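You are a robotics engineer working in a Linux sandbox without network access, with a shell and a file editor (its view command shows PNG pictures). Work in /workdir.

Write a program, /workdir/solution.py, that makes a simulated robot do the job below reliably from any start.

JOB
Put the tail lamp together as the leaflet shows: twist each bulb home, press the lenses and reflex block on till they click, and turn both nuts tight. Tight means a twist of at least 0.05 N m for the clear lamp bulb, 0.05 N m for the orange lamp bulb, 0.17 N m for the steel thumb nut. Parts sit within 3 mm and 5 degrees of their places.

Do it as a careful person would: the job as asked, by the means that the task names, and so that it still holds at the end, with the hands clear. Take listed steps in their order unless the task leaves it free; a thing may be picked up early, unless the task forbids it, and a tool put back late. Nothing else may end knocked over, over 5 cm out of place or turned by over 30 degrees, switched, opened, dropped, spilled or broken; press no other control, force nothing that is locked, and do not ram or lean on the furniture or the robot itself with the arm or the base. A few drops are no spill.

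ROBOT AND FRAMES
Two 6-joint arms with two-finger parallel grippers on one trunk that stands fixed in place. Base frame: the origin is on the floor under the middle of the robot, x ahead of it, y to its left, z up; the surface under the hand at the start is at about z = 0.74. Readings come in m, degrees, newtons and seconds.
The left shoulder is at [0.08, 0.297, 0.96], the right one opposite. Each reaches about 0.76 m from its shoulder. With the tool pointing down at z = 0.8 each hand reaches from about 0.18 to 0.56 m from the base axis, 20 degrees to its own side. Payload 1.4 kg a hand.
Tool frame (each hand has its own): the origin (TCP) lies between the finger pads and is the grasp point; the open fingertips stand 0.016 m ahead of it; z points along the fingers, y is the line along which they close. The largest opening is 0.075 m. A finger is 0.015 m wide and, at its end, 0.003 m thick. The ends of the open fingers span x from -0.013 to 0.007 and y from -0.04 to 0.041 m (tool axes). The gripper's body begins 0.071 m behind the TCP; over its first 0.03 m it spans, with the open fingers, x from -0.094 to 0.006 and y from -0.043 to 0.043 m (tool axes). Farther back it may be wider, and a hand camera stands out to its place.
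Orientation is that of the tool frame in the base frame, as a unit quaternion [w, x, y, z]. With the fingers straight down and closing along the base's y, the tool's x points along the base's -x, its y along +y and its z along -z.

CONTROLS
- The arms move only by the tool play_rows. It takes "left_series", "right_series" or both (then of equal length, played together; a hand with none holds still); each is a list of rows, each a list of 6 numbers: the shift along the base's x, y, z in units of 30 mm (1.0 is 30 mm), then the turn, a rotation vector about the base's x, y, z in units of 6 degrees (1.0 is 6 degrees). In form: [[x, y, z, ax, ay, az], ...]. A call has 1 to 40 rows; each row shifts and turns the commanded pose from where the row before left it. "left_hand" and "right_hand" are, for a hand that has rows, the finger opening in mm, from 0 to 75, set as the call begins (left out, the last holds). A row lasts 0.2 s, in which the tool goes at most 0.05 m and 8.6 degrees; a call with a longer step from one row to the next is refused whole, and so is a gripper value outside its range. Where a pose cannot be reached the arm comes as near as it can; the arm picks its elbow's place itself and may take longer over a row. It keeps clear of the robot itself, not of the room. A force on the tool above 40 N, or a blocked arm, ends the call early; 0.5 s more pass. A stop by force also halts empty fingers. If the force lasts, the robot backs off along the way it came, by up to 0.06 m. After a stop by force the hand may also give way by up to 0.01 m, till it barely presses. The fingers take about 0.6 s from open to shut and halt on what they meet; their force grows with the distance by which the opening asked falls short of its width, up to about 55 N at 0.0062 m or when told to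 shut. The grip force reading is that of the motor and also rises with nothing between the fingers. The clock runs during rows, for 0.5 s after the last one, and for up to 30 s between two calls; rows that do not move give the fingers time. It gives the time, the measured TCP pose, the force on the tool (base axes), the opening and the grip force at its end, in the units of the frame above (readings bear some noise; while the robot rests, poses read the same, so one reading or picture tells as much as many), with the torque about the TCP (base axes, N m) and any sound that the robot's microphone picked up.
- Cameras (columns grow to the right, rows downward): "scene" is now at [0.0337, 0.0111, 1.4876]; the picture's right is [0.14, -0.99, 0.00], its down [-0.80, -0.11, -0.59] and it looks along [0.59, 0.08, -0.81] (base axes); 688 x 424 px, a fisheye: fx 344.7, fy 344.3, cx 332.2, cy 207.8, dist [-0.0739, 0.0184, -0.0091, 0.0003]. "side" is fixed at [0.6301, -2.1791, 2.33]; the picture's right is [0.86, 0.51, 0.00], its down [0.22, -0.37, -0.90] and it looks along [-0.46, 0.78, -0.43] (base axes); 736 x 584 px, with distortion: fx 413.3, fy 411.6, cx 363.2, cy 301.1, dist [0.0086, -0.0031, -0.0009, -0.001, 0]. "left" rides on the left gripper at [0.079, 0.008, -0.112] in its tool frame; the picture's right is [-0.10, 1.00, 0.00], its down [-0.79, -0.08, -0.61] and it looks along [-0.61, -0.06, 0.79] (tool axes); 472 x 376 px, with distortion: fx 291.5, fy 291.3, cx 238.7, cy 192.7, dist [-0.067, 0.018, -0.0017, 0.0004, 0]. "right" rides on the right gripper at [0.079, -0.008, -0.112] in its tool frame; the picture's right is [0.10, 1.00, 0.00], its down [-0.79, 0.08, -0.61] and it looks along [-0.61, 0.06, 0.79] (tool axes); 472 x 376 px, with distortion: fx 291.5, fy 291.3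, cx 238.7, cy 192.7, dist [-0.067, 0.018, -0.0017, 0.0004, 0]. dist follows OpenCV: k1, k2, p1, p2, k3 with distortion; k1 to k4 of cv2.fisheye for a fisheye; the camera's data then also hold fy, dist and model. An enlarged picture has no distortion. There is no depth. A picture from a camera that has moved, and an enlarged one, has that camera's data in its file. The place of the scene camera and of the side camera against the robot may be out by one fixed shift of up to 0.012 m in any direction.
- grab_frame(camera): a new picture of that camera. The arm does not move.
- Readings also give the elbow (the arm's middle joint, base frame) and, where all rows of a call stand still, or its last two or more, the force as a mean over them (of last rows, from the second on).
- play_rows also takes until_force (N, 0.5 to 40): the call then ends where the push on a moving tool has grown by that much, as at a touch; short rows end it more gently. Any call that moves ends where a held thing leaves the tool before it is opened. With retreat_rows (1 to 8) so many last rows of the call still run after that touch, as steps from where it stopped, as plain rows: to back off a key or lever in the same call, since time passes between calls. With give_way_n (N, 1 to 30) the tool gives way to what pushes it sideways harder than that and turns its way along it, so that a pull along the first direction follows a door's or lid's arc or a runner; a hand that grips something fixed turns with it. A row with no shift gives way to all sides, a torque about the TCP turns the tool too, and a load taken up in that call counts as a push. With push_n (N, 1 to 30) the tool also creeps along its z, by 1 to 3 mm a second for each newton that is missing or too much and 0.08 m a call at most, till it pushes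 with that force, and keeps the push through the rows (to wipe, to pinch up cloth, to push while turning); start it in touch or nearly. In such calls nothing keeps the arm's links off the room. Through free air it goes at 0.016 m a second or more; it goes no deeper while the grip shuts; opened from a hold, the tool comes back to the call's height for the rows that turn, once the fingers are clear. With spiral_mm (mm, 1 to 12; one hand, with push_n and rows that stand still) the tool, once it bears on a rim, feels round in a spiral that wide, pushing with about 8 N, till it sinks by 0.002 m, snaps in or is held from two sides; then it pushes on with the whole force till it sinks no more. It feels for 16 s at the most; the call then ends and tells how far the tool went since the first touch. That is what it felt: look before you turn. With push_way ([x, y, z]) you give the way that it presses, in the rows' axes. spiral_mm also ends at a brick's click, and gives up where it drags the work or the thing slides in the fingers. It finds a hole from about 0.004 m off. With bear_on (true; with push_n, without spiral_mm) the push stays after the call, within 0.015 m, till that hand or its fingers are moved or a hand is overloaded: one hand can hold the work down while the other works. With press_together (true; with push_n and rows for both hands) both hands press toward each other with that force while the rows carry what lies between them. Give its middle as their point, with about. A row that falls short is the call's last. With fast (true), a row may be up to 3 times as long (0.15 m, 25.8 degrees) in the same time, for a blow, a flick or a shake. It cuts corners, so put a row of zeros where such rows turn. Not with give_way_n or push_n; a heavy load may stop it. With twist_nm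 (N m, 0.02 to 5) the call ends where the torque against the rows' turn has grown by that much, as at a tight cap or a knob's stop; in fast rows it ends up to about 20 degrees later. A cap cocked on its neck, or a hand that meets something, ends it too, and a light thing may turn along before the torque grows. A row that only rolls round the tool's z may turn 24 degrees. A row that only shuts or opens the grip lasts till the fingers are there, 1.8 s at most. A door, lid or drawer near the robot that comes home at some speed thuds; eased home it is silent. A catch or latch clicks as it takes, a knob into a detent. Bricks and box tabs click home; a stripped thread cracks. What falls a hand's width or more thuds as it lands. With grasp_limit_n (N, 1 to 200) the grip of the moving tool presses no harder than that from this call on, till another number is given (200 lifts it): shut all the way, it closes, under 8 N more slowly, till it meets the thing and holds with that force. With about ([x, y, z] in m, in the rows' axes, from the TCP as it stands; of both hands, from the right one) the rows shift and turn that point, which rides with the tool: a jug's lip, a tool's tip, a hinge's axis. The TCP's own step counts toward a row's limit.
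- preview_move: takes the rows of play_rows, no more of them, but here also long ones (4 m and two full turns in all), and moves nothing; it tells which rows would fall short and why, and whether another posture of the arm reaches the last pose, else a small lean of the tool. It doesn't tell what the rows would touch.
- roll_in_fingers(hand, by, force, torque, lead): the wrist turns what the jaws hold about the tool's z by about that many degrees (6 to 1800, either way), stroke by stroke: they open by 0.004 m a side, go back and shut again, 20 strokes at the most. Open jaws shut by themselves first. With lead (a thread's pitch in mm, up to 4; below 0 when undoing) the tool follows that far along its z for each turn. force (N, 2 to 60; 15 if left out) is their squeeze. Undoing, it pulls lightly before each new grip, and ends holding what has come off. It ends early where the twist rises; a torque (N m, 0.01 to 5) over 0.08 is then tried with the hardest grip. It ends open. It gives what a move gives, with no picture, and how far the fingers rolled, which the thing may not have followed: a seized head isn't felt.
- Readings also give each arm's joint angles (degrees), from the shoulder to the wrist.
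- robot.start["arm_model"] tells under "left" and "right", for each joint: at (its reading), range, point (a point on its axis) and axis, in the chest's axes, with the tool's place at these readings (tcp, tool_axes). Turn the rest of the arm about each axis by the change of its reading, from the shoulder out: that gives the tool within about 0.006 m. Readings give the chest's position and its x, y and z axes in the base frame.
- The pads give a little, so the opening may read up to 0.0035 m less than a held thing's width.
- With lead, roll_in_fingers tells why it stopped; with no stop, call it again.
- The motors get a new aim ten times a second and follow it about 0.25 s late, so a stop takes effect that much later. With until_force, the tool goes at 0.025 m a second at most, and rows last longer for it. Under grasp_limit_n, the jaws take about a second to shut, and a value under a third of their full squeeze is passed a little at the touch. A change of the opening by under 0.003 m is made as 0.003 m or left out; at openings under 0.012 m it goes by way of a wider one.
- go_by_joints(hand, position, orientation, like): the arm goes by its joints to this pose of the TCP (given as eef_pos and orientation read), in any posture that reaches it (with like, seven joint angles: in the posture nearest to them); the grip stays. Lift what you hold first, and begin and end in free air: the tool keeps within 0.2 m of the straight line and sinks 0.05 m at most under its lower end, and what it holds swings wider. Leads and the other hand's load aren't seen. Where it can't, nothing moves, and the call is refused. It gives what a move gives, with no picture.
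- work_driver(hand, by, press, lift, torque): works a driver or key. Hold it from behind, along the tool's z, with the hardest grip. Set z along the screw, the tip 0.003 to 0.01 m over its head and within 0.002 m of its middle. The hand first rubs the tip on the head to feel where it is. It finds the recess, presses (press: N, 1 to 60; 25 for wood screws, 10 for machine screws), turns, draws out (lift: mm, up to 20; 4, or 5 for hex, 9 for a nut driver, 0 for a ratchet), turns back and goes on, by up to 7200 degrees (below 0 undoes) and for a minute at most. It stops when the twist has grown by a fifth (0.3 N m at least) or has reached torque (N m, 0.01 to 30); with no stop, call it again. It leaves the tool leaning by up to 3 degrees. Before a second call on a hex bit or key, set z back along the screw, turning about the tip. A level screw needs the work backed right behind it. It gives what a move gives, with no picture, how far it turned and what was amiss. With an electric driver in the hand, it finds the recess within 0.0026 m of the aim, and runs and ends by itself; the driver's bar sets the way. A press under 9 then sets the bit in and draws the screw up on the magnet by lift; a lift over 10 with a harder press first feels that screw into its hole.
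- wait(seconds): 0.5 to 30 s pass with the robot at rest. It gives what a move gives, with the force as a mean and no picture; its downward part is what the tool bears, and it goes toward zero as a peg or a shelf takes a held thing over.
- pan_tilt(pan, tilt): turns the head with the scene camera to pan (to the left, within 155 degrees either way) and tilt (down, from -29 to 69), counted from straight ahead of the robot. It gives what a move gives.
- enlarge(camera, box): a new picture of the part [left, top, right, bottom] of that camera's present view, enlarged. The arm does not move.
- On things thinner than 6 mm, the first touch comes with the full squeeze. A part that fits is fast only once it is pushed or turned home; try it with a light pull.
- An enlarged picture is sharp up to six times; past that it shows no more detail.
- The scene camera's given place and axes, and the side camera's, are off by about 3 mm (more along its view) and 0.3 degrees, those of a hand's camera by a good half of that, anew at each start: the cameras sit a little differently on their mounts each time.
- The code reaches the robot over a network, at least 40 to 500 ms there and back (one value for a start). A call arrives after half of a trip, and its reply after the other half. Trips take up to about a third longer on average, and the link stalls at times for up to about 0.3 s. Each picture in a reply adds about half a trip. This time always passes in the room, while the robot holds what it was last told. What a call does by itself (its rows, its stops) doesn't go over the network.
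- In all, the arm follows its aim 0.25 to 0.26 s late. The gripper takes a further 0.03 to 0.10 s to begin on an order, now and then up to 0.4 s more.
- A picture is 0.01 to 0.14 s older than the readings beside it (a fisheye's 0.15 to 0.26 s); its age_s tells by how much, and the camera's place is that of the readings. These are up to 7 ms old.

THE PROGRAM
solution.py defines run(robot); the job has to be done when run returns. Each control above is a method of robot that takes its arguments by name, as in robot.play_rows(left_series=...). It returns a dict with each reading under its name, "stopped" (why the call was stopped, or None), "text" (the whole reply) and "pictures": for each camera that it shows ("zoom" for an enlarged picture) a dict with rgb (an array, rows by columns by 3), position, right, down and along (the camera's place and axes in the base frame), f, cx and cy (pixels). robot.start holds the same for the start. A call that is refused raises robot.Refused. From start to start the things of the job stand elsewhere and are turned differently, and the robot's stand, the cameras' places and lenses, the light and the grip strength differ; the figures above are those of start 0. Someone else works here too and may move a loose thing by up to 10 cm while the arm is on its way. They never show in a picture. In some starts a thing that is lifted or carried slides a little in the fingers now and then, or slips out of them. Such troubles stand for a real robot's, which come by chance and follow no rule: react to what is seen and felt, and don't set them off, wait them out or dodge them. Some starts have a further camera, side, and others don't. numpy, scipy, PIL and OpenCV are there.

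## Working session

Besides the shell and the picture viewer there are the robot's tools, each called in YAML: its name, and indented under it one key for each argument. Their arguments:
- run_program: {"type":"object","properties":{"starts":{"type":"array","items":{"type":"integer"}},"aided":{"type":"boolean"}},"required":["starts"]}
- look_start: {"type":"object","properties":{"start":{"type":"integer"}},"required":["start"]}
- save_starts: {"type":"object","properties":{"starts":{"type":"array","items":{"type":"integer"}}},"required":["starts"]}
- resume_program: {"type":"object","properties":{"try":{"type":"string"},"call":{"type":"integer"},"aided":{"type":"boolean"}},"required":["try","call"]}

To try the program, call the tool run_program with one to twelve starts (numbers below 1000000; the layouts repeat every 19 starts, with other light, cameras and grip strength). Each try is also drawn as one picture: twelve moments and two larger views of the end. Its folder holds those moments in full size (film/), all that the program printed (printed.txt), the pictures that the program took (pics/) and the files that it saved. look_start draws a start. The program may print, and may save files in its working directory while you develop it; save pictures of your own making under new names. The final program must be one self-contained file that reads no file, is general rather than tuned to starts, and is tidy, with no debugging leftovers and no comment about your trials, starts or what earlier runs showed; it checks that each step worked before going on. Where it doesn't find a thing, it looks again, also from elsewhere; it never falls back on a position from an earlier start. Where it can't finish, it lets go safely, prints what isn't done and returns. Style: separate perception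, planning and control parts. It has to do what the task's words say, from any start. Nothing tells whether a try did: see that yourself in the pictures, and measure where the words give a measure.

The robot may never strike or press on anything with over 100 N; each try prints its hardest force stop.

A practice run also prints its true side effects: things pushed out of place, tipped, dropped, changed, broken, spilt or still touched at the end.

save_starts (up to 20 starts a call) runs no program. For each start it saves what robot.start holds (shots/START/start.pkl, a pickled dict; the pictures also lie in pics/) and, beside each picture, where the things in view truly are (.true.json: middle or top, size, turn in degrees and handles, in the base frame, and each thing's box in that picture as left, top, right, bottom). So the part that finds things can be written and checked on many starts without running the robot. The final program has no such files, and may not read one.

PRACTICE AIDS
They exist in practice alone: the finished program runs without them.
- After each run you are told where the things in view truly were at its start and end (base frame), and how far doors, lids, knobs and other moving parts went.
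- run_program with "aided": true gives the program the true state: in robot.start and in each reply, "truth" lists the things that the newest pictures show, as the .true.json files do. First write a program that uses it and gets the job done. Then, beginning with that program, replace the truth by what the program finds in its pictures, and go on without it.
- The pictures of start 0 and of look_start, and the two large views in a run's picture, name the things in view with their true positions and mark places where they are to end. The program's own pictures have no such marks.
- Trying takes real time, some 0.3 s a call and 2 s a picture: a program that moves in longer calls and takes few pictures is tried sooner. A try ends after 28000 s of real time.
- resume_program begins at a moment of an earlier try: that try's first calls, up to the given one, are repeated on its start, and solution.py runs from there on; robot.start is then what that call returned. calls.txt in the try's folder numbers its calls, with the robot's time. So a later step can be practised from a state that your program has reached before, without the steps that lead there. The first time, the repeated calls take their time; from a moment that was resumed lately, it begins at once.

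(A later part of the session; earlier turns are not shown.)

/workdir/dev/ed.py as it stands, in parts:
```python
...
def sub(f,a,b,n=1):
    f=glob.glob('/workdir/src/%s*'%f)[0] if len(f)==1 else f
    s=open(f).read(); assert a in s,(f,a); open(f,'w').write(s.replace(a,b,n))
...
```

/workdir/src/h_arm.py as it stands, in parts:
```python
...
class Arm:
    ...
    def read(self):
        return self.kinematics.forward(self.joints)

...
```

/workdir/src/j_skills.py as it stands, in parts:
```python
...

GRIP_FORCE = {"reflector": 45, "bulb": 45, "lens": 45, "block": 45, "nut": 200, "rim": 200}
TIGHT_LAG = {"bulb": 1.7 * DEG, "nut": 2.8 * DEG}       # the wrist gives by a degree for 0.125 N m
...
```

```bash
cd /workdir && cat src/g_plan.py
```

```text
# =============================================================================
# Planning: grasps, the way of a part to its seat, and the arm's paths
# =============================================================================

WIDEST = 0.075
GAPS = ((15 * MM, 0.0), (8 * MM, 0.8))      # how much wider than a part the fingers open, and the cost of that
SNUG_GAPS = ((5 * MM, 1.6), (3.2 * MM, 3.2))  # enough for letting go
HOP_COST, BLIND_COST = 3.0, 5.0
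PLATE_SHIFT = 37 * MM       # the most by which the plate is put nearer


@dataclass(eq=False)
class Grasp:
    """A way to hold a part: the tool's poses in the part's frame, all alike by the part's symmetry."""
    tools: np.ndarray
    width: float
    cost: float = 0.0
    seats: bool = True      # whether the part can be seated while so held


def leaning(point, bearing, lean, pad=(0, 0, 0)):
    """The tool, leant from the vertical towards a bearing, with a spot of its pads at a point."""
    return pose(point, turn(EZ * bearing) @ turn(-EY * lean) @ DOWN) @ pose(np.negative(pad))


def fingertips_at(point, bearing, lean):
    """The tool with its lowest corner as high as a point and the end of its pads right above that."""
    lowest = max(9 * np.cos(lean) + x * np.sin(lean) for x in (-3, 7.5)) * MM
    return leaning(np.add(point, EZ * lowest), bearing, lean, PAD)


@functools.cache
def grasps_of(kind):
    def around(tool, cants=(0,)):
        return np.vstack([spins(kind) @ turned(tool, np.cross(tool[:3, 1], EZ) * cant * DEG) for cant in cants])

    leans = np.arange(-20, 51, 5) * DEG
    if kind == "bulb":
        lying = inverse(resting(SHAPES[kind], turn(EY * BULB_TILT * DEG)))
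        across = [Grasp(around(leaning(EZ * GLASS_MIDDLE * MM, 0, lean, PAD)), 25 * MM, seats=abs(lean) < 1)
                  for lean in np.r_[-130:-50:10, -50:51:5, 60:131:10] * DEG]
        return across + [Grasp(around(lying @ fingertips_at(EZ * (TABLE + 3 * MM), bearing * DEG, lean)),
                               48 * MM, 1.5, seats=False) for bearing in (-90, 90) for lean in leans[::2]]
    if kind == "reflector":
        return [Grasp(around(leaning(EZ * 18 * MM, 0, lean, PAD)), 49.5 * MM) for lean in leans]
    if kind == "nut":
        return [Grasp(around(fingertips_at(EZ * 3 * MM, 0, lean)), 21 * MM) for lean in leans]
    if kind == "lens":
        return [Grasp(around(fingertips_at(np.array([-back, 0, height]) * MM, 0, lean)), 57.6 * MM, cost, not back)
                for back, height, cost in ((0, 36, 0.0), (0, 45, 0.5), (0, 51.5, 4.0), (18, 44, 1.0))
                for lean in np.arange(-20, 66, 5) * DEG]
    if kind == "block":
        return [Grasp(around(fingertips_at(EZ * 11 * MM, bearing * DEG, lean), (0, -4, 4)), width * MM)
                for bearing, width in ((0, 57.6), (90, 23.6)) for lean in leans]
    if kind == "plate":
        return [Grasp(around(fingertips_at(np.array([BAYS[2], 0, 21]) * MM, bearing * DEG, lean)), 20.2 * MM)
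                for bearing in range(0, 360, 15) for lean in leans]
    return [Grasp(around(fingertips_at(np.array([x, -side * back, 2]) * MM, side * 90 * DEG, lean)),
                  width * MM, back / 25, seats=x > 150)
            for x, width in ((161.3, 42.9), (-162.3, 40.9)) for side in (-1, 1) for back in (0, 18) for lean in leans]


def reach_cost(arm, tools, least_room=1 * DEG):
    """How awkward each pose is for an arm that comes down to it from above; infinite out of reach."""
    raised = tools.copy()
    raised[..., 2, 3] += 0.07
    joints, room = arm.solve(tools)
    room = np.minimum(room, arm.solve(raised)[1])
    slant = np.arccos(np.clip(-tools[..., 2, 2], -1, 1))
    cost = (3 * np.exp(-np.maximum(room, 0) / (4 * DEG)) + (slant / (45 * DEG)) ** 2
            + 0.3 * (joints[..., 5] / (90 * DEG)) ** 2)
    return np.where(room > least_room, cost, np.inf)


def lies_free(bench, terrain, thing, places, level=-1):
    """For each of some poses, whether a part so placed is on the table and keeps a level of margin to all else."""
    places, edges = np.reshape(places, (-1, 4, 4)), ConvexHull(bench.table).equations
    skin = np.vstack(skin_of(thing.shape, 14))
    points = (skin @ places[:, :3, :3].transpose(0, 2, 1) + places[:, None, :3, 3]) * [1, 1, 0] + EZ * (TABLE + MM / 2)
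    free = (terrain.headroom(points, level) > 0).all(1)
    free[free] = (points[free][..., :2] @ edges[:, :2].T + edges[:, 2] < -0.03).all((1, 2))
    return free


def free_places(bench, thing):
    """Poses on bare table in which a part could be put down on its way."""
    terrain, tilt = Terrain(bench, [thing]), LIES[thing.kind][0][0]
    headings = {"bulb": range(0, 360, 15), "lens": range(0, 90, 15), "block": range(0, 180, 20),
                "rim": range(0, 360, 15), "plate": []}.get(thing.kind, [0])
    spots = list(itertools.product(np.arange(0.24, 0.68, 0.04), np.arange(-0.7, 0.7, 0.04), [0]))
    places = []
    for angle in headings:
        frames = np.tile(resting(thing.shape, turn(EZ * angle * DEG) @ turn(EY * tilt * DEG)), (len(spots), 1, 1))
        frames[:, :3, 3] += spots
        places += list(frames[lies_free(bench, terrain, thing, frames)])
    return places


@dataclass
class Hop:
    """One pick and one placement: into a seat, or (with no seat) onto the table."""
    cost: float
    thing: Thing
    arm: "Arm"
    grasp: Grasp
    take: np.ndarray        # the tool in the part's frame as it is picked up
    opening: float
    seat: Seat
    place: np.ndarray
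    leave: np.ndarray       # the tool in the frame of the place


class Router:
    """Finds the cheapest chain of hops that brings a part into one of some seats, or to one of some places.

    A stop is a place of the part, a hold is an arm with a grasp. Room for the hand is looked
    at only for the stops that a cheapest chain would use."""

    def __init__(self, bench, arms, thing, shunned, seats=(), places=(), ignored=()):
        self.thing, self.terrain = thing, Terrain(bench, [thing, *ignored])
        self.holds = [(arm, grasp) for arm in arms for grasp in grasps_of(thing.kind)]
        stops = [(seat, bench.place_of(seat)) for seat in seats]
        stops += [(None, place) for place in itertools.compress(places, lies_free(bench, self.terrain, thing, places, 3))]
        self.goals = list(range(1, len(stops) + 1))
        stops += [(seat, bench.place_of(seat)) for seat in bench.free_holes() if thing.kind == "bulb"]
        stops += [(None, place) for place in free_places(bench, thing)]
        self.seats = [None] + [seat for seat, _ in stops]
        self.places = np.array([thing.frame] + [place for _, place in stops])
        self.costs = np.stack([self._reach(arm, grasp) for arm, grasp in self.holds], axis=1)
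        self.costs[np.outer(list(map(bool, self.seats)), [not grasp.seats for _, grasp in self.holds])] = np.inf
        self.shunned, self.details = shunned, {}

    def _reach(self, arm, grasp):
        rows = np.einsum("pi,tij->ptj", self.places[:, 2, :3], grasp.tools[:, :3, :3])
        stops, ways = np.nonzero((np.abs(rows[..., 1]) < 0.2) & (rows[..., 2] < -0.45))
        costs = np.full(rows.shape[:2], np.inf)
        costs[stops, ways] = reach_cost(arm, self.places[stops] @ grasp.tools[ways])
        return costs.min(1) + grasp.cost

    def _examine(self, stop):
        """Replaces the hopeful costs at a stop by the true ones."""
        self.details[stop] = {}
        for index in np.flatnonzero(np.isfinite(self.costs[stop])):
            arm, grasp = self.holds[index]
            tools = self.places[stop] @ grasp.tools
            reach = (reach_cost(arm, tools) + grasp.cost + 8 * np.abs(tools[:, 2, 1])
                     + self.terrain.blinds(tools) * (BLIND_COST if self.seats[stop] else 1.0))
            for tool in self.shunned:
                reach += 2 * (np.abs(tools - tool).max((1, 2)) < 0.25)
            ways = np.flatnonzero(np.isfinite(reach) & (np.abs(tools[:, 2, 1]) < 0.2))
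            options = [(np.inf, 0, 0)]
            seated = stop in self.goals and bool(self.seats[stop])
            tools[:, 2, 3] += 2 * MM * seated
            for gap, price in SNUG_GAPS if seated else GAPS:
                opening = min(grasp.width + gap, WIDEST)
                costs = reach[ways] + price + self.terrain.crowding(tools[ways], opening, arm.mirror)
                options += zip(costs, ways, itertools.repeat(opening))
            self.costs[stop, index], *self.details[stop][index] = min(options)

    def _cheapest_chain(self):
        """Cost, stops and first hold of the cheapest chain by the costs known so far."""
        remaining = np.full(len(self.places), np.inf)
        remaining[self.goals] = 0
        for _ in range(4):
            leaving = self.costs + remaining[:, None]
            taking = self.costs + leaving.min(0) + HOP_COST
            remaining = np.minimum(remaining, taking.min(1))
        stops = [0]
        while stops[-1] not in self.goals and np.isfinite(remaining[0]):
            stops.append(leaving[:, taking[stops[-1]].argmin()].argmin())
        return remaining[0], stops, taking[0].argmin()

    def first_hop(self, limit=np.inf):
        """The first hop of the cheapest chain, or None if none costs less than the limit."""
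        while True:
            cost, self.chain, index = self._cheapest_chain()
            if cost >= limit:
                return None
            fresh = [stop for stop in self.chain if stop not in self.details]
            if not fresh:
                break
            for stop in fresh:
                self._examine(stop)
        stop, (arm, grasp) = self.chain[1], self.holds[index]
        (take, opening), (leave, _) = self.details[0][index], self.details[stop][index]
        return Hop(cost, self.thing, arm, grasp, grasp.tools[take], opening,
                   self.seats[stop], self.places[stop], grasp.tools[leave])


class Planner:
    """Decides which thing to move next, and how."""

    def __init__(self, bench, arms):
        self.bench, self.arms = bench, arms
        self.shunned = []       # poses of the tool in which something went amiss

    def _route(self, thing, limit=np.inf, **goals):
        return Router(self.bench, self.arms, thing, self.shunned, **goals).first_hop(limit)

    def next_move(self, seats):
        """A hop or a drag that leads towards filling one of these seats, or None."""
        wanted = {thing: [seat for seat in seats if (seat.kind, seat.colour) == (thing.kind, thing.colour)]
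                  for thing in self.bench.loose}
        parts, move = [thing for thing in wanted if wanted[thing]], None
        for thing in parts:
            move = self._route(thing, move.cost if move else np.inf, seats=wanted[thing]) or move
        for thing in parts:
            move = move or self._make_room(thing, seats=wanted[thing]) or plan_drag(self.bench, self.arms, thing)
        return move

    def _make_room(self, thing, **goals):
        """A hop that takes another loose part out of a thing's way."""
        others = [other for other in self.bench.loose if other is not thing and other.kind not in ("rack", "rim")]
        hop = self._route(thing, ignored=others, **goals)
        if hop is None:
            return None
        hand = hand_skin(hop.opening, hop.arm.mirror)[0]
        needed = np.vstack([carry(thing.frame @ hop.take, hand), carry(hop.place @ hop.leave, hand),
                            carry(hop.place, np.vstack(skin_of(thing.shape, 14)))])

        def gap(other):
            return np.linalg.norm(needed - other.middle, axis=1).min() - other.shape.radius

        for other in sorted((other for other in others if gap(other) < 10 * MM), key=gap):
            places = [place for place in free_places(self.bench, other) if gap(other.at(place)) > 45 * MM]
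            if clearing := self._route(other, places=places):
                return clearing
        return None

    def _awkwardness(self, plates):
        """For each pose of the plate, how hard the arms find it to reach the seats of the later steps."""
        total = np.zeros(len(plates))
        for seat in self.bench.seats:
            if seat.kind not in ("reflector", "bulb"):
                tools = np.vstack([grasp.tools for grasp in grasps_of(seat.kind) if grasp.seats])
                sideways = np.abs(tools[:, 1, 1]) > 0.9 * (seat.kind == "lens") - 1e-6
                tools = pose((seat.x, 0, seat.levels.release)) @ tools[sideways & (tools[:, 2, 2] < -0.6)]
                costs = [reach_cost(arm, plates[:, None] @ tools).min(1) for arm in self.arms]
                total += np.minimum(np.min(costs, axis=0), 20)
        return total

    def _plate_places(self):
        """The best poses for the plate close to where it was found."""
        bench, plate = self.bench, self.bench.plate
        steps = itertools.product((20 * MM, PLATE_SHIFT), range(0, 360, 15), (0, -4, 4, -10, 10, -16, 16))
        places = np.array([shifted(turned(plate.frame, EZ * angle * DEG), turn(EZ * way * DEG) @ EX * length)
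                           for length, way, angle in steps])
        small = [thing for thing in bench.things if thing.kind not in ("rack", "rim")]
        places = np.array([plate.frame, *places[lies_free(bench, Terrain(bench, small), plate, places, 3)]])
        costs = self._awkwardness(places)
        return places[costs < costs.min() + 1]

    def prepare(self):
        """A hop that leads towards having the bare plate a little nearer, if its seats are out of easy reach."""
        plate = self.bench.plate
        if self.bench.fitted:
            return None
        now, *better = self._awkwardness(np.array([plate.frame, *self._plate_places]))
        if now < min(better) + 8:
            return None
        return self._route(plate, places=self._plate_places) or self._make_room(plate, places=self._plate_places)


@dataclass
class Drag:
    """A pull with one tip of the open fingers on a part that is too far away to be gripped."""
    cost: float
    thing: Thing
    arm: "Arm"
    take: np.ndarray        # the tool in the part's frame
    spot: np.ndarray
    pull: np.ndarray


def plan_drag(bench, arms, thing):
    """The best way to draw a part nearer. The hand lies on its side for it, as it reaches farthest so."""
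    terrain, drags = Terrain(bench, [thing]), []
    handles = {"rim": [(x, y, 0) for x in (161, -162) for y in (-24, 24)], "bulb": [(0, 0, GLASS_MIDDLE)]}
    for arm, handle in itertools.product(arms, np.array(handles.get(thing.kind, [thing.shape.middle / MM])) * MM):
        point = np.r_[carry(thing.frame, handle)[:2], thing.corners[:, 2].max()]
        way = (point - arm.kinematics.root) * [1, 1, 0]
        if np.linalg.norm(way) < 0.55 or point[1] * arm.mirror < -0.1:
            continue
        postures = list(itertools.product((0, -15, 15), range(45, 76, 5), (-90, -70, -50, 50, 70, 90)))
        spots = [FINGERTIP - EY * np.sign(roll) * (WIDEST / 2 + 2.5 * MM) for _, _, roll in postures]
        tools = np.array([leaning(point, np.arctan2(way[1], way[0]) + aside * DEG, lean * DEG)
                          @ pose(rotation=turn(EZ * roll * DEG)) @ pose(-spot)
                          for (aside, lean, roll), spot in zip(postures, spots)])
        start = reach_cost(arm, tools) + terrain.crowding(tools, WIDEST, arm.mirror) + 4 * (handle[0] < -0.1)
        for angle in (0, -30, 30, -60, 60):
            costs = start
            for length in np.arange(15, 76, 15) * MM:
                pull = -turn(EZ * angle * DEG) @ unit(way) * length
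                arm_of_pull = (point - thing.middle) * [1, 1, 0] * (thing.kind == "rim")
                swing = np.cross(arm_of_pull, pull) / (1.45 * arm_of_pull @ arm_of_pull + 1e-9)
                if not lies_free(bench, terrain, thing, [shifted(turned(thing.frame, swing, point), pull)], 1)[0]:
                    break
                costs = np.maximum(costs, terrain.crowding(pose(pull) @ tools, WIDEST, arm.mirror))
                best = costs.argmin()
                drags.append(Drag(costs[best] + 60 * pull @ unit(way), thing, arm,
                                  inverse(thing.frame) @ tools[best], spots[best], pull))
    return min((drag for drag in drags if np.isfinite(drag.cost)), key=lambda drag: drag.cost, default=None)


def plan_leave(bench, arm, places):
    """How best to leave the held part at one of some places: the part's pose there and the opening, or None."""
    terrain, options = Terrain(bench, [arm.held]), []
    frames = (np.reshape(places, (-1, 1, 4, 4)) @ spins(arm.held.kind)).reshape(-1, 4, 4)
    tools = frames @ inverse(arm.grip)
    reach = (reach_cost(arm, tools, 0.0) + 8 * np.abs(tools[:, 2, 1]) + BLIND_COST * terrain.blinds(tools)
             + 5 * np.linalg.norm(tools[:, :3, 3] - arm.tool[:3, 3], axis=1))
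    best = np.argsort(reach)[:min(np.isfinite(reach).sum(), 150)]
    if not len(best):
        return None
    tools[:, 2, 3] += 2 * MM
    for gap, price in GAPS + SNUG_GAPS:
        opening = min(arm.opening + gap, WIDEST)
        costs = reach[best] + price + np.minimum(terrain.crowding(tools[best], opening, arm.mirror), 20 + gap / MM)
        options.append((costs.min(), frames[best[costs.argmin()]], opening))
    return min(options, key=lambda option: option[0])[1:]


def plan_path(bench, arm, goal, opening):
    """Poses that lead the hand up, over everything and down to a goal, no higher than need be."""
    terrain, start = Terrain(bench, [arm.held]), arm.tool
    skin = hand_skin(opening, arm.mirror)[0]
    if arm.held:
        skin = np.vstack([skin, carry(arm.grip, np.vstack(skin_of(arm.held.shape, 14)))])
    for height in min(start[2, 3], goal[2, 3]) + np.arange(0, 0.2, 0.012):
        first, last = (arm.nearest_joints(shifted(end, EZ * max(height - end[2, 3], 0))) for end in (start, goal))
        rows = int(np.linalg.norm((last - first) / (np.array([4, 4, 6, 8, 8, 8]) * DEG))) + 1
        tools = np.array([arm.forward(joints) for joints in np.linspace(first, last, 4 * rows + 1)])
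        points = skin @ tools[:, :3, :3].transpose(0, 2, 1) + tools[:, None, :3, 3]
        if terrain.headroom(points, -1).min() > 6 * MM and points[..., 2].min() > TABLE + 20 * MM:
            return [*straight(start, tools[0], 15 * MM), *tools[::4], *straight(tools[-1], goal, 12 * MM)]
    return None


@dataclass
class Stroke:
    """A clockwise turn of the hand about an upright axis, from one bearing to a lower one."""
    cost: float
    arm: "Arm"
    opening: float
    lean: float
    start: float
    end: float


def twisting_tool(thing, bearing, lean):
    if thing.kind == "bulb":
        return leaning(thing.position + EZ * GLASS_MIDDLE * MM, bearing, lean, PAD)
    return fingertips_at(thing.position + EZ * 3 * MM, bearing, lean)


def plan_stroke(bench, arms, thing, opening, wanted):
    """The best stroke for twisting a seated part; it need not be longer than wanted."""
    terrain, step = Terrain(bench, [thing]), 4 * DEG
    bearings, strokes = np.arange(-np.pi, np.pi, step), []
    for arm, lean in itertools.product(arms, np.arange(0, 46, 5) * DEG):
        tools = np.array([twisting_tool(thing, bearing, lean) for bearing in bearings])
        reach = reach_cost(arm, tools)
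        tools[:, 2, 3] += 3 * MM
        costs = reach + terrain.crowding(tools, opening, arm.mirror)
        for count in range(6, int(wanted / step) + 2):
            worst = ndimage.maximum_filter1d(costs, count, mode="constant", cval=np.inf, origin=-(count // 2))
            first = worst.argmin()
            cost = worst[first] + 3 * wanted / ((count - 1) * step) + abs(lean - 14 * DEG)
            strokes.append(Stroke(cost, arm, opening, lean, bearings[first] + (count - 1) * step, bearings[first]))
    return min((stroke for stroke in strokes if np.isfinite(stroke.cost)), key=lambda s: s.cost, default=None)


def plan_press(bench, arms, thing, point):
    """The arm and pose for pressing down on a point of a part with shut fingers."""
    terrain, options = Terrain(bench, [thing]), []
    tools = np.array([leaning(point, bearing * DEG, lean * DEG, FINGERTIP)
                      for bearing in range(-120, 121, 10) for lean in range(5, 46, 5)])
    for arm in arms:
        lever = np.linalg.norm((tools[:, :3, :3] @ [0.044, 0, 0.25])[:, :2], axis=1)
        costs = reach_cost(arm, tools) + terrain.crowding(tools, 0.0, arm.mirror) + 20 * lever
        options.append((costs.min(), arm, tools[costs.argmin()]))
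    cost, arm, tool = min(options, key=lambda option: option[0])
    return (arm, tool) if np.isfinite(cost) else None
```

```bash
cd /workdir && cat src/i_eyes.py; cat dev/z_debug.py dev/dbg.py dev/build.py dev/sum.sh dev/lg dev/ed.py dev/pt
```

```text
# =============================================================================
# Control: looking
# =============================================================================

FEW_POINTS = 20     # a thing with fewer edge points in sight counts as hidden


def camera_frame(picture):
    left, _, right = np.linalg.svd(np.stack([picture["right"], picture["down"], picture["along"]], axis=1))
    return pose(picture["position"], left @ right)


class Camera:
    """Takes pictures without distortion."""

    def __init__(self, link, name):
        picture = link.readings["pictures"][name]
        self.link, self.name, self.frame = link, name, camera_frame(picture)
        self.size = np.array(picture["rgb"].shape[1::-1])
        self.focal, self.centre = picture["f"], np.array([picture["cx"], picture["cy"]])
        self.fisheye, self.bulge = picture.get("model") == "fisheye", picture.get("dist", [0.0])[0]

    def view(self, frame, point=None, width=None):
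        """The whole picture, or a part of it, so many pixels wide, around a point."""
        corner, size = np.zeros(2), self.size
        if point is not None:
            local = carry(inverse(frame), point)
            slope = np.hypot(*local[:2]) / local[2]
            slope = np.arctan(slope) if self.fisheye else slope
            pixel = self.centre + self.focal * slope * (1 + self.bulge * slope ** 2) * unit(local[:2])
            size = np.minimum(width * (np.ones(2) if self.fisheye else self.size / self.size[0]), self.size)
            corner = np.clip(pixel - size / 2, 0, self.size - size)
        box = np.r_[corner, corner + size].astype(int).tolist()
        return View(self.link.call("enlarge", camera=self.name, box=box)["pictures"]["zoom"], frame)


class Overseer:
    """Keeps track of the things on the table with the scene camera. The arms have to be out of its way."""

    RANGE = np.array([(0.12, -0.85), (1.0, 0.75)])
    COARSE = (300, [(0.52, 0.3), (0.52, -0.3)])
    FINE = (190, [(0.74, 0.54), (0.7, 0.17), (0.7, -0.17), (0.74, -0.54),
                  (0.38, 0.46), (0.38, 0.14), (0.38, -0.14), (0.38, -0.46)])
    GAZES = ((0, 60), (25, 50), (-25, 50))

    def __init__(self, link, bench):
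        self.link, self.bench, self.camera = link, bench, Camera(link, "scene")
        self.gazes = 0

    def view(self, point, width):
        return self.camera.view(self.camera.frame, point, width)

    def _views(self, width, spots):
        return [self.view((x, y, TABLE), width) for x, y in spots]

    def _finder(self, views):
        chart, bench = Chart(views, *self.RANGE), self.bench
        if bench.table is None:
            bench.table = chart.table_outline()
            if bench.table is None:
                raise Mishap("the table is not to be seen")
            bench.leaflet = chart.leaflet_outline(bench.table)
        return Finder(chart, bench.table, bench.leaflet, bench.things)

    def look_anew(self):
        """Turns the head another way, finds out how high the camera truly is, and takes stock."""
        pan, tilt = self.GAZES[self.gazes % len(self.GAZES)]
        self.gazes += 1
        self.link.call("pan_tilt", pan=pan, tilt=tilt)
        self.link.call("wait", seconds=0.5)
        self.camera.frame = camera_frame(self.link.call("grab_frame", camera="scene")["pictures"]["scene"])
        views = self._views(*self.FINE)
        finder = self._finder(views)
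        if not self.bench.things:
            self._search(finder)
        if self.bench.things:
            eye = Leeway(self.bench.things, finder.chart.eye, spread(10 * MM, 0.3 * DEG))
            slides = [sliding(group, 4 * MM, 1 * DEG) for group in self.bench.groups]
            align(finder.chart, self.bench.things, [], [eye, *slides])
            self.camera.frame = inverse(eye.motion) @ self.camera.frame
            for slide in slides:
                slide.apply()
        for view in views:
            view.frame = self.camera.frame
        self._verify(self._finder(views))
        self._search(self._finder(views))

    def take_stock(self):
        """Makes sure of the known things' places, and looks for those that are missing."""
        if not self.bench.missing() and not self._doubtful(self._finder(self._views(*self.COARSE))):
            return
        finder = self._finder(self._views(*self.FINE))
        self._verify(finder)
        self._search(finder)

    def _doubtful(self, finder):
        doubtful = [group[0] for group in self.bench.groups if finder.confirm(group) < SURE]
        for thing in self.bench.things:
            thing.doubt = thing.doubt if thing in doubtful else 1 * MM
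        return doubtful

    def _verify(self, finder):
        for thing in self._doubtful(finder):
            if thing is self.bench.plate:
                self._follow_lamp(finder)
            elif thing.kind != "rack":
                self.bench.forget(thing)
        finder.known = list(self.bench.things)

    def _follow_lamp(self, finder):
        finder.known = self.bench.loose
        plate = finder.find("plate", "grey")[0]
        moved = [thing.at(plate.frame @ inverse(self.bench.plate.frame) @ thing.frame) for thing in self.bench.lamp]
        if finder.confirm(moved) > SURE:
            for thing, there in zip(self.bench.lamp, moved):
                thing.frame = there.frame

    def _search(self, finder):
        bench = self.bench
        for kind, colour in bench.missing():
            seats = bench.free_holes() if kind == "bulb" else []
            thing, score = finder.find(kind, colour, [bench.place_of(seat) for seat in seats])
            if score > SURE:
                bench.things.append(thing)
                finder.known.append(thing)


class HandEye:
    """Finds out with a hand's camera where the hand is among the things, and how it holds a part."""

    def __init__(self, link, bench, arm):
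        self.bench, self.arm, self.camera = bench, arm, Camera(link, arm.side)
        self.mount = inverse(arm.read) @ self.camera.frame

    def view(self, point=None, width=None):
        return self.camera.view(self.arm.tool @ self.mount, point, width)

    def learn_mount(self):
        """Corrects the camera's place on the hand by the wide open fingers; tells whether they showed well."""
        view, tool = self.view(), self.arm.tool
        fingers = Thing("hand", OPEN_FINGERS, tool)
        leeway = Leeway([fingers], view.eye, spread(2 * MM, 0.2 * DEG))
        support = align(view, [fingers], [], [leeway]).support()
        if support > 0.7:
            self.mount = inverse(tool) @ inverse(leeway.motion) @ view.frame
        return support > 0.85

    def _fit(self, view, focus, freedom, doubt):
        arm = self.arm
        groups = sorted((group for group in self.bench.groups
                         if arm.held not in group and (focus in group or any(map(view.may_show, group)))),
                        key=lambda group: focus not in group)
        things = [thing for group in groups for thing in group]
        leeways = [sliding(group, group[0].doubt, 1.5 * group[0].doubt / group[0].shape.radius) for group in groups]
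        if freedom is not None:
            leeways.insert(0, Leeway([focus], focus.position, freedom))
        leeways.insert(0, Leeway(things, arm.tool[:3, 3], doubt))
        screens = arm.screens() + ([replace(arm.held, frame=arm.tool @ arm.grip, swell=2 * MM)] if arm.held else [])
        return align(view, things, screens, leeways, searches=2), leeways

    def locate(self, focus, freedom=None):
        """Brings the hand's pose and the things' places into agreement with a picture.

        The focus has to show; freedom is a covariance by which it may lie otherwise than its group."""
        arm, view, tries = self.arm, self.view(), []
        sought = self.bench.lamp if focus is self.bench.plate else [focus]
        doubt = arm.calibration.doubt(arm.read)
        for scale, shift in ((2, 1.2), (6, 3), (1, 0.3), (16, 7)):
            fit, leeways = self._fit(view, focus, freedom, scale * doubt + spread(shift * MM, 0.1 * shift * DEG))
            shown = fit.support(sought if fit.sought(sought) > FEW_POINTS else None)
            tries.append((fit.support() + 0.3 * shown - 0.004 * shift, min(fit.support(), shown), fit, leeways))
            if min(fit.support(), shown + 0.1) > 0.75:
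                break
        _, support, fit, (eye, *leeways) = max(tries, key=lambda found: found[0])
        if support < 0.45:
            raise Mishap(f"the {focus.kind} does not show where it should be")
        information = np.linalg.inv(np.linalg.inv(fit.information / 6 + np.eye(6)) + spread(0.3 * MM, 0.2 * DEG))
        arm.calibration.learn(arm.read, inverse(eye.motion) @ arm.tool, information)
        for leeway in reversed(leeways):
            leeway.apply()

    def inspect(self):
        """Measures how the held part sits in the fingers."""
        arm, tool = self.arm, self.arm.tool
        part = arm.held.at(tool @ arm.grip)
        view, tries = self.view(part.middle, 80 + 5 * part.shape.radius / MM), []
        screens = arm.screens() + [thing for thing in self.bench.fitted if thing.kind in ("lens", "block")]
        play = 2.0 if SYMMETRY[part.kind] > 4 else 0.5
        for scale, distrust in ((0.4, 0.0), (1, 0.05), (3, 0.12), (7, 0.2)):
            leeway = Leeway([part], carry(tool, PAD), spread(np.array([2, 0.7, 2]) * scale * MM,
                                                             np.array([play, 4, play]) * scale * DEG, tool[:3, :3]))
            fit = align(view, [part], screens, [leeway])
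            if not tries and fit.sought() < 2 * FEW_POINTS:
                return
            tries.append((fit.support() - distrust, leeway))
            if tries[-1][0] > 0.76:
                break
        support, leeway = max(tries, key=lambda found: found[0])
        if support < 0.42:
            raise Mishap(f"the {part.kind} does not sit in the fingers as it should")
        arm.grip = inverse(tool) @ leeway.motion @ part.frame
import os, sys, time, pickle, types, traceback, glob, re
np.set_printoptions(precision=1,suppress=True,linewidth=220); cv2.setNumThreads(1)
LOG=open('log.txt','w'); G=types.SimpleNamespace(n=0,clock=0,truth=[],depth=0,t0=time.time(),fitter=None,last=None)
def log(*a): print('%4d %5.0f'%(G.n,G.clock),' '*G.depth,*a,file=LOG,flush=True)
_shapes={('S',k):v for k,v in SHAPES.items()}; _shapes.update({('F',k):v for k,v in FINGERS.items()}); _shapes.update({('O',0):OPEN_FINGERS,('P',0):PALM})
_mod=types.ModuleType('sol'); sys.modules['sol']=_mod
for _k,_v in list(globals().items()):
    if isinstance(_v,type) and _v.__module__==Thing.__module__ and _v is not Thing: _v.__module__='sol'; setattr(_mod,_k,_v)
Thing.__module__='sol'; _mod.Thing=Thing
class _P(pickle.Pickler):
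    def persistent_id(s,o):
        if isinstance(o,Shape): return next(k for k,v in _shapes.items() if v is o)
        if o is G.robot: return ('R',0)
class _U(pickle.Unpickler):
    def persistent_load(s,k): return G.robot if k[0]=='R' else _shapes[k]
def wrapm(cls,name,before=None,after=None):
    f=getattr(cls,name)
    def g(self,*a,**k):
        if before: before(self,*a,**k); G.depth+=1
        try: r=f(self,*a,**k)
        except Mishap as e:
            if after: after(self,e,*a,**k)
            raise
        finally:
            if before: G.depth-=1
        if after: after(self,r,*a,**k)
        return r
    setattr(cls,name,g)
def _called(self,r,name,**k):
    G.n+=1
    if isinstance(r,Exception): log('REFUSED',r); return
    G.clock=r.get('clock',G.clock)
    if r.get('truth') and name in('enlarge','grab_frame'): G.truth=r['truth']['things'] if isinstance(r['truth'],dict) else r['truth']
    if r.get('stopped') or r.get('heard') or 'out of reach' in r['text']: log('!!',(r.get('stopped') or '')[:70],r.get('heard',''),[l for l in r['text'].split('\n') if 'out of reach' in l])
wrapm(Link,'call',None,_called)
def truth(thing,pos=None):
    if not G.truth: return ''
    pos=thing.middle if pos is None else pos; c=[x for x in G.truth if x['name'].endswith(thing.kind)]; pl=[x for x in G.truth if x['name'].endswith('plate')]
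    if not c: return ''
    x=min(c,key=lambda x:np.linalg.norm(np.array(x['centre'])-pos))
    if np.linalg.norm(np.array(x['centre'])-pos)>.05: return 'T far'
    if pl and thing.kind!='plate':
        P=G.fitter.bench.plate.frame; y=pl[0]['yaw']*DEG; y=heading(P)+wrap(y-heading(P),np.pi)
        return 'T%s tilt %s est%s'%(carry(inverse(pose([*pl[0]['centre'][:2],TABLE],turn(EZ*y))),x['centre'])*1e3,x['tilt'],carry(inverse(P),pos)*1e3)
    return 'T%s yaw %s'%(np.array(x['centre'])*1e3,x['yaw'])
_align=align; FITS=[]
def align(view,things,screens,leeways,searches=1):
    f=_align(view,things,screens,leeways,searches); FITS.append((f,leeways)); return f
def _dump(tag,o):
    os.makedirs('st',exist_ok=True); _P(open('st/%04d_%s.pkl'%(G.n,tag),'wb')).dump(o)
def _slim():
    r=G.fitter.link.readings
    for k in('pictures','truth','arm_model'): r.pop(k,None)
    return G.fitter
_view=Camera.view
def _v(self,frame,point=None,width=None):
    v=_view(self,frame,point,width); G.last=v; return v
Camera.view=_v
def _loc0(self,*a,**k): FITS.clear(); G.tool=self.arm.tool; G.grip=self.arm.grip; _dump('eye',(_slim(),self,a,k))
def _loc(self,r,focus,*a,**k):
    fo=self.bench.lamp if focus is self.bench.plate else [focus]; f,L=max(FITS,key=lambda x:x[0].support()+.3*x[0].support(fo)); A=self.arm; d,w=difference(A.tool,G.tool); B=turn(-EZ*A.joints[0])
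    log('locate',A.side[0],focus.kind,'x%d sup %.2f/%.2f n%d'%(len(FITS),f.support(),f.support(fo),f.sought(fo)),B@d*1e3,B@w/DEG,'slide',(L[1].root@L[1].state)[[0,1,2,5]]/[MM,MM,MM,DEG],truth(focus) if a or k else '','FAIL' if r else '')
    print(G.n,A.side[0],f.support(),f.sought(),*A.aim,*A.joints,*A.tool[:3,3],*turn_vector(A.tool[:3,:3]),A.held is not None,file=CAL,flush=True)
wrapm(HandEye,'locate',_loc0,_loc); CAL=open('cal.txt','w')
def _ins(self,r,*a,**k):
    A=self.arm; d,w=difference(A.grip,G.grip); m=A.held.shape.middle
    log('inspect',A.held.kind,'x%d sup %.2f'%(len(FITS),max(f.support() for f,_ in FITS)),(carry(A.grip,m)-carry(G.grip,m))*1e3,w/DEG,'op %.1f'%(A.opening*1e3),truth(A.held,carry(A.tool@A.grip,m)),'FAIL' if r else '')
wrapm(HandEye,'inspect',_loc0,_ins)
wrapm(HandEye,'learn_mount',None,lambda s,r:log('mount',s.mount[:3,3]*1e3,'%.2f'%FITS[-1][0].support()))
def _lean(T): return round(float(np.arctan2(-T[2,0],-T[2,2])/DEG))
wrapm(Hand,'pick',lambda s,h:log('PICK',s.arm.side,h.thing.colour,h.thing.kind,h.thing.middle*1e3,'lean',_lean(h.thing.frame@h.take),'>',_lean(h.place@h.leave),h.seat.name if h.seat else h.place[:2,3]*1e3,'cost %.1f'%h.cost,'q',s.arm.solve(h.thing.frame@h.take)[0]/DEG))
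for _n in('insert','put_down','press','twist','calibrate','check_seated','seat_rim','drag','_pass_mouth','_stir'):
    if hasattr(Hand,_n): wrapm(Hand,_n,lambda s,*a,_n=_n,**k:log(_n.upper(),s.arm.side,*[x.name for x in a if isinstance(x,Seat)],*['lean %.0f %.0f..%.0f'%(x.lean/DEG,x.start/DEG,x.end/DEG) for x in a if isinstance(x,Stroke)]))
def _ci(s,r,focus,local,heights,tol,spot=PAD,**k):
    A=s.arm; g=focus.frame@local; log('close_in ->',turn(-EZ*A.joints[0])@(carry(A.tool,spot)-carry(g,spot))*1e3,difference(A.tool,g)[1]/DEG)
wrapm(Hand,'close_in',None,_ci)
wrapm(Hand,'_stroke',None,lambda s,r,*a:log('stroke',r if isinstance(r,Exception) else (r[0],round(r[1]/DEG)),'lag %.1f op %.1f'%(s.arm.lag/DEG,s.arm.opening*1e3),s.arm.reading('wrist_torque')))
wrapm(Arm,'push',None,lambda s,r,t,spot,f,**k:log('press' if f[-1][2]<-9 else 'push',np.array(f[-1]),turn(-EZ*s.joints[0])@(carry(s.tool,spot)-carry(np.reshape(t,(-1,4,4))[-1],spot))*1e3,s.reading('ft_force')))
for _n in('take_stock','look_anew'): wrapm(Overseer,_n,lambda s:(setattr(G,'n0',G.n),_dump('scene',_slim())),lambda s,r,_n=_n:log(_n,'calls',G.n-G.n0,'missing',s.bench.missing(),'head',s.camera.frame[:3,3]*1e3,'real %.0f cpu %.0f'%(time.time()-G.t0,time.process_time())))
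wrapm(Bench,'forget',lambda s,t:log('FORGET',t.colour,t.kind,t.middle*1e3))
class _Stop(Exception): pass
def _adv(s):
    _dump('state',_slim())
    if s.bench.plate and not s.uncalibrated:
        for x in s.bench.seats:
            if x.kind in CONFIG.get('skip',()) or x.name in CONFIG.get('skip',()): x.fast=True
    if not s.undone() or s.undone()[0].kind==CONFIG.get('stop') or time.time()-G.t0>CONFIG.get('real',4000) or os.path.exists('/workdir/STOP'): raise _Stop
def _adv1(s,r):
    if isinstance(r,Exception):
        log('MISHAP',r); G.mis=getattr(G,'mis',0)+1
        if G.mis>=CONFIG.get('mishaps',99): raise _Stop
wrapm(Fitter,'advance',_adv,_adv1)
def run(robot):
    G.robot=robot
    if robot.start.get('clock',1)>0:
        d,n=CONFIG['resume']; G.n=n; G.fitter=_U(open('/workdir/runs/%s/st/%04d_state.pkl'%(d,n),'rb')).load()
    else: G.fitter=Fitter(robot)
    try: G.fitter.work()
    except _Stop: pass
    except Exception: log(traceback.format_exc()); print('CRASH')
    log('END undone',[x.name for x in G.fitter.undone()],'real %.0f cpu %.0f'%(time.time()-G.t0,time.process_time()))
import sys,glob
# usage: dbg.py "stop='lens',mishaps=1" : debug build
src='\n\n\n'.join(open(f).read().strip('\n') for f in sorted(glob.glob('/workdir/src/*.py'))+['/workdir/dev/z_debug.py']+sys.argv[2:])+'\nCONFIG=dict(%s)\n'%sys.argv[1]+"CONFIG.update(CONFIG.get('per',{}).get(int(os.getcwd().split('start')[-1].split('_')[0]),{}))\n"
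compile(src,'s','exec'); open('/workdir/solution.py','w').write(src)
import sys,glob
# usage: build.py [files...]: concatenates into solution.py
fs=sys.argv[1:] or sorted(glob.glob('/workdir/src/*.py'))
open('/workdir/solution.py','w').write('\n\n\n'.join(open(f).read().strip('\n') for f in fs)+'\n')
compile(open('/workdir/solution.py').read(),'s','exec')
#!/bin/bash
# usage: sum.sh NNN : short summary of runs
for d in /workdir/runs/$1*; do echo "== $(basename $d)"; python - $d <<'P'
import sys,re
out=[];cur=None
for l in open(sys.argv[1]+'/log.txt'):
    w=l.split()
    if len(w)<3 or not w[0].isdigit(): out.append('\n'+l.rstrip()); continue
    k=w[2]
    if k=='PICK': m=re.search(r'lean (\S+) > (\S+) (\S+)',l); out.append(' |%s %s%s %s>%s%s'%(w[0],w[3][0].upper(),w[5][:3],m[1],m[2],'t' if m[3][0]=='[' else 'k' if 'rack' in m[3] else ''))
    elif k=='_PASS_MOUTH': out.append(' m')
    elif k=='inspect' and l[11:15]=='    ': out.append('.')
    elif k=='_STIR': out.append('s')
    elif k=='TWIST': out.append(' tw')
    elif k=='DRAG': out.append(' |%s drag'%w[0])
    elif k=='stroke': out.append('T' if 'True' in l else '~')
    elif k=='press' and w[3]!='0': out.append('p')
    elif k=='!!' and 'torque' not in l: out.append('(%s %s)'%(w[0] if 'snap' not in l else '',' '.join(w[3:]).replace('[]','').split(';')[0][:40].strip()))
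    elif k=='MISHAP': out.append(' **%s %s**'%(w[0],' '.join(w[3:])[:60]))
    elif k=='FORGET': out.append(' F:%s'%w[4][:3])
    elif k in('take_stock','look_anew') and 'missing []' not in l: out.append(' miss'+','.join(re.findall(r"\('(\w+)'",l)))
    elif k=='END': out.append('\nEND %s t=%s undone %d %s'%(w[0],w[1],l.count("'")//2,l[l.rindex('real'):].strip()))
    elif k=='Traceback': out.append('\nTraceback')
s=''.join(out); s=re.sub(r'~{4,}',lambda m:'~%d'%len(m[0]),s); print(s.replace('( snap)','!'))
P
done
#!/bin/bash
# usage: lg run:start from to [grep]
awk -v a=$2 -v b=$3 '$1>=a && $1<=b' /workdir/runs/${1/:/_start}/log.txt | grep -E "${4:-.}" | sed -E 's/^ *([0-9]+) +[0-9]+/\1/; s/ +/ /g; s/\[ /[/g; s/ \]/]/g' | cut -c1-${W:-170}
import glob
def sub(f,a,b,n=1):
    f=glob.glob('/workdir/src/%s*'%f)[0] if len(f)==1 else f
    s=open(f).read(); assert a in s,(f,a); open(f,'w').write(s.replace(a,b,n))
def span(f,a,b,new):
    f=glob.glob('/workdir/src/%s*'%f)[0] if len(f)==1 else f
    s=open(f).read(); i=s.index(a); j=s.index(b,i+1) if b else len(s); open(f,'w').write(s[:i]+new+s[j:])
#!/bin/bash
cd /workdir; python dev/plan_test.py 0 1 2 3 4 5 6 7 8 9 > /tmp/p1 2>&1 & python dev/plan_test.py 10 11 12 13 14 15 16 17 18 > /tmp/p2 2>&1; wait; cat /tmp/p1 /tmp/p2
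```

```bash
cd /workdir && python - <<'E'
exec(open('dev/ed.py').read())
sub('j','"nut": 200, "rim": 200}','"nut": 200, "rim": 200, "plate": 200}')
E
dev/lg 029:36 225 370 | head -120
```

```text
225 CHECK_SEATED left left nut
226 locate l nut x1 sup 0.88/0.86 n59 [0.1 -0.1 -1.3] [-0.1 0.1 0.1] slide [-0.1 0.1 0.2 0.] T[-168.1 2.1 32.] tilt 0 est[-168.5 -0.2 31.6] 
229 take_stock calls 2 missing [] head [32.4 -2.1 1476.8] real 439 cpu 18
229 DRAG left
231 locate l nut x1 sup 0.91/0.91 n60 [-0.7 -0.1 -1.2] [-0.1 0.2 0.] slide [0.1 0. 0. -0.1] 
233 locate l nut x1 sup 0.81/0.81 n43 [0.1 -0.2 0.9] [0. -0.1 -0.] slide [0. 0. 0. -0.1] 
235 locate l nut x1 sup 0.78/0.78 n39 [-0.4 -0.4 0.5] [0. -0.1 -0.] slide [0.1 0.1 0. 0.2] 
235 close_in -> [-1.1 -0.8 6.2] [0.1 0. -0.3]
236 push [-0. -0. -4.] [-1.3 1. -3.] [1.0, -0.2, 3.4]
236 FORGET grey nut [770.2 253.5 747.8]
237 push [-2. 0.1 -4.] [-9.9 0.9 -16.7] [3.5, -1.1, 2.1]
238 push [-0. -0. -0.] [1.9 -0.2 3.2] [6.2, 0.1, -2.8]
248 take_stock calls 8 missing [] head [32.4 -2.1 1476.8] real 462 cpu 20
248 DRAG left
250 locate l nut x4 sup 0.69/0.69 n61 [-0.2 -0.5 -1.] [-0. 0.1 0.] slide [0.2 0.4 0. -0.1] 
252 locate l nut x4 sup 0.75/0.75 n55 [0.3 1.2 1.] [0.1 -0. -0.] slide [-0.3 -0.7 0. -0.2] 
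254 locate l nut x3 sup 0.76/0.76 n36 [-0.1 0.5 0.5] [0. -0. -0.] slide [-0. -0.3 0. -0.2] 
254 close_in -> [0. -1. 6.] [-0.1 0.3 0.]
255 push [-0. -0. -4.] [0.4 0.1 2.1] [-1.3, -0.9, 6.8]
255 FORGET grey nut [756.5 252. 747.8]
256 push [-2. 0.1 -4.] [-10.8 -0.2 -16.8] [4.7, -0.3, 1.3]
257 push [-0. -0. -0.] [1.7 -1.5 3.] [-4.2, 0.8, -0.5]
267 take_stock calls 8 missing [] head [32.4 -2.1 1476.8] real 486 cpu 22
267 DRAG left
269 locate l nut x4 sup 0.68/0.68 n63 [0.3 1.9 -3.1] [-0.1 0.3 0.] slide [-0. -0. 0. 0.1] 
271 locate l nut x4 sup 0.71/0.71 n55 [-0.6 -0.3 2.3] [0. -0. -0.] slide [0. -0. 0. 0.1] 
273 locate l nut x4 sup 0.75/0.75 n41 [0. 0.2 0.5] [0. -0. -0.] slide [-0.1 -0.1 0. -0.] 
273 close_in -> [-0.3 -0.1 6.1] [-0.4 0.4 -0.3]
274 push [-0. -0. -4.] [-0.6 0.4 0.7] [-10.6, -0.6, 7.2]
274 FORGET grey nut [756.3 252.3 747.8]
275 push [-2. 0.1 -4.] [-12.2 -0.3 -16.8] [3.4, -1.1, 1.0]
276 push [-0. -0. -0.] [0.8 -1.2 1.9] [1.5, -0.4, -2.6]
286 take_stock calls 8 missing [] head [32.4 -2.1 1476.8] real 509 cpu 24
286 DRAG left
288 locate l nut x4 sup 0.71/0.71 n54 [-2.6 -7.1 5.4] [0.2 -0.3 -0.1] slide [0. 0.1 0. 0.4] 
290 locate l nut x4 sup 0.64/0.64 n41 [2.1 -2.5 -0.7] [-0.1 -0. 0.] slide [-0.4 0.5 0. 0.2] 
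292 locate l nut x4 sup 0.66/0.66 n44 [-0.2 -0.8 -0.6] [-0. 0. 0.] slide [0.1 0.5 0. 0.] 
294 locate l nut x4 sup 0.62/0.62 n42 [-1.3 0.1 -0.4] [0. 0. 0.] slide [0.7 -0.1 0. -0.1] 
294 close_in -> [0.4 -0.6 6.9] [0.1 -0.5 -0.]
295 push [-0. -0. -4.] [2.7 0.4 3.5] [-2.5, -0.2, 5.9]
295 FORGET grey nut [759.3 254.3 747.8]
296 push [-2. 0.1 -4.] [-10.6 0.7 -14.4] [5.4, -0.3, -0.6]
297 push [-0. -0. -0.] [2.9 -0.6 3.2] [1.5, 0.1, 1.6]
307 take_stock calls 8 missing [] head [32.4 -2.1 1476.8] real 535 cpu 26
307 DRAG left
309 locate l nut x1 sup 0.78/0.75 n59 [-1.4 -1. -0.7] [-0.1 0.1 -0.1] slide [0.4 0.5 0. 0.4] 
311 locate l nut x4 sup 0.69/0.69 n37 [0.2 0.3 -0.3] [-0.1 -0.1 0.] slide [-0. -0. 0. 0.] 
313 locate l nut x4 sup 0.65/0.65 n42 [0.9 0.3 -0.6] [-0. 0. -0.] slide [-0.2 -0.1 0. -0.1] 
315 locate l nut x4 sup 0.60/0.60 n42 [-1.1 0.1 -0.6] [-0. 0. 0.] slide [0.6 -0.1 0. -0.9] 
315 close_in -> [-1. 0.8 5.] [-0.4 -0.3 0.8]
316 push [-0. -0. -4.] [-2.2 -0.7 -0.1] [-3.1, 0.4, 6.7]
316 FORGET grey nut [757.7 253.1 747.8]
317 push [-2. 0.1 -4.] [-12. -0.8 -16.8] [3.0, -0.2, 1.1]
318 push [-0. -0. -0.] [1.4 1.3 2.1] [-0.7, -0.5, -0.5]
328 FORGET grey reflector [605.6 212.6 751.3]
328 take_stock calls 8 missing [] head [32.4 -2.1 1476.8] real 559 cpu 28
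328 DRAG left
330 locate l nut x4 sup 0.69/0.69 n59 [0.1 -1.7 0.7] [-0. 0.1 -0.] slide [0. 0.1 0. 0.1] 
332 locate l nut x4 sup 0.72/0.72 n36 [-0.7 0.5 2.1] [0. -0. -0.] slide [0. -0. 0. 0.] 
334 locate l nut x4 sup 0.70/0.70 n32 [0.2 1.5 -0.9] [0. 0. -0.] slide [-0.2 -0.8 0. 0.3] 
336 locate l nut x4 sup 0.69/0.69 n42 [-0.1 0. -0.3] [-0. 0. 0.] slide [0.1 -0. 0. 0.] 
336 close_in -> [1.4 -1. 6.2] [-0.3 -0.1 -0.5]
337 push [-0. -0. -4.] [1. -1.1 2.6] [8.4, -1.4, 2.0]
337 FORGET grey nut [757.2 252.4 747.8]
338 push [-2. 0.1 -4.] [-11.3 -0.9 -16.] [5.6, -0.6, 2.7]
339 push [-0. -0. -0.] [2.2 0.5 3.4] [-6.2, -0.7, 2.2]
349 take_stock calls 8 missing [] head [32.4 -2.1 1476.8] real 583 cpu 29
349 DRAG left
351 locate l nut x4 sup 0.64/0.64 n61 [0.2 -0.8 0.2] [-0. 0. -0.] slide [-0. 0.2 0. -0.1] 
353 locate l nut x4 sup 0.68/0.68 n32 [-0. 0.4 -0.4] [0. -0. 0.] slide [0. -0.1 0. 0.1] 
353 close_in -> [-0.3 1.2 5.3] [-0.3 0.1 0.3]
354 push [-0. -0. -4.] [1.5 0.3 1.5] [-4.6, -0.1, 4.6]
354 FORGET grey nut [752.7 253.8 747.8]
355 push [-2. 0.1 -4.] [-13.5 0.3 -15.8] [3.4, -0.3, 1.4]
356 push [-0. -0. -0.] [1.1 1.4 2.8] [0.7, 0.5, -3.4]
366 take_stock calls 8 missing [] head [32.4 -2.1 1476.8] real 607 cpu 31
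366 PICK left grey nut [737.6 255.9 747.8] lean 50 > 50 [440. -140.] cost 11.6 q [-4.6 73.6 51.1 5.7 3.6 -3.1]
368 locate l nut x4 sup 0.64/0.64 n53 [-4.4 -2.7 4.9] [-0.3 -0.1 -0.] slide [0.1 0. 0. 0.3] 
370 locate l nut x4 sup 0.68/0.68 n54 [-0.8 1.4 2.1] [0.1 -0.2 0.] slide [0. -0.1 0. 0.] 
```

```bash
cd /workdir && cat dev/replay.py; ls runs/029_start36 | head; ls runs/029_start36/pics | wc -l; du -sh runs; df -h . | tail -1
```

```text
exec(open('/workdir/dev/lib.py').read())
import types
_shapes={('S',k):v for k,v in SHAPES.items()}; _shapes.update({('F',k):v for k,v in FINGERS.items()}); _shapes.update({('O',0):OPEN_FINGERS,('P',0):PALM})
class _U(pickle.Unpickler):
    def persistent_load(s,k): return None if k[0]=='R' else _shapes[k]
    def find_class(s,m,n): return globals()[n] if m=='sol' else super().find_class(m,n)
def rdir(r): return glob.glob('/workdir/runs/%s'%r.replace(':','_start'))[0]
def state(r,n,tag='eye'): return _U(open('%s/st/%04d_%s.pkl'%(rdir(r),n,tag),'rb')).load()
def picture(r,n):
    f=index(r)[n]; p=json.load(open(f)); p['rgb']=cv2.imread(f[:-4]+'png')[...,::-1]; return p
@functools.cache
def index(r):
    ns=[int(l.split()[0]) for l in open(rdir(r)+'/calls.txt') if l.split()[-1]=='enlarge']; fs=sorted(glob.glob(rdir(r)+'/pics/*_zoom.json'),key=lambda f:int(os.path.basename(f).split('_')[0]))
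    return dict(zip(ns[::-1],fs[::-1]))
def eye_at(r,n):
    """fitter, eye, args of the picture taken in call n"""
    f,e,a,k=state(r,n-1); p=picture(r,n); e.camera.view=lambda frame,*a,**k: View(p,frame); return f,e,a,k
def show(f,e,k=1.5):
    A=e.arm; v=e.view(); held=[A.held.at(A.tool@A.grip)] if A.held else []
    im=overlay(v,[t for t in f.bench.things if t is not A.held],A.screens()+held,k)
    return overlay(v,held,A.screens(),k,(0,0,255),im) if held else im
def kind_of(r,n):
    return next(l.split()[2] for l in open(rdir(r)+'/log.txt') if l[:4].strip()==str(n) and l.split()[2] in('locate','inspect'))
if __name__=='__main__':
    ims=[]; r=sys.argv[1]; ns=[a for a in sys.argv[2:] if a.isdigit() or ':' in a]
    for n in ns:
        if ':' in n: r=n; continue
        n=int(n); f,e,a,k=eye_at(r,n)
        try: getattr(e,kind_of(r,n))(*a,**k)
        except Mishap as m: print(n,m)
        sc=1.1 if len(ns)>2 else 1.5
        im=cv2.resize(np.ascontiguousarray(e.view().rgb[...,::-1]),None,fx=sc,fy=sc) if 'raw' in sys.argv else show(f,e,sc); cv2.putText(im,str(n),(5,20),0,.6,(0,255,255),1); ims.append(im)
    cv2.imwrite('/workdir/view/a.png',grid(ims,min(3,len(ims))))
cal.txt
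calls.txt
film
film.png
log.txt
pics
printed.txt
solution.py
st
506
2.0G	runs
/dev/vda        252G  3.7G   78G   5% /
```

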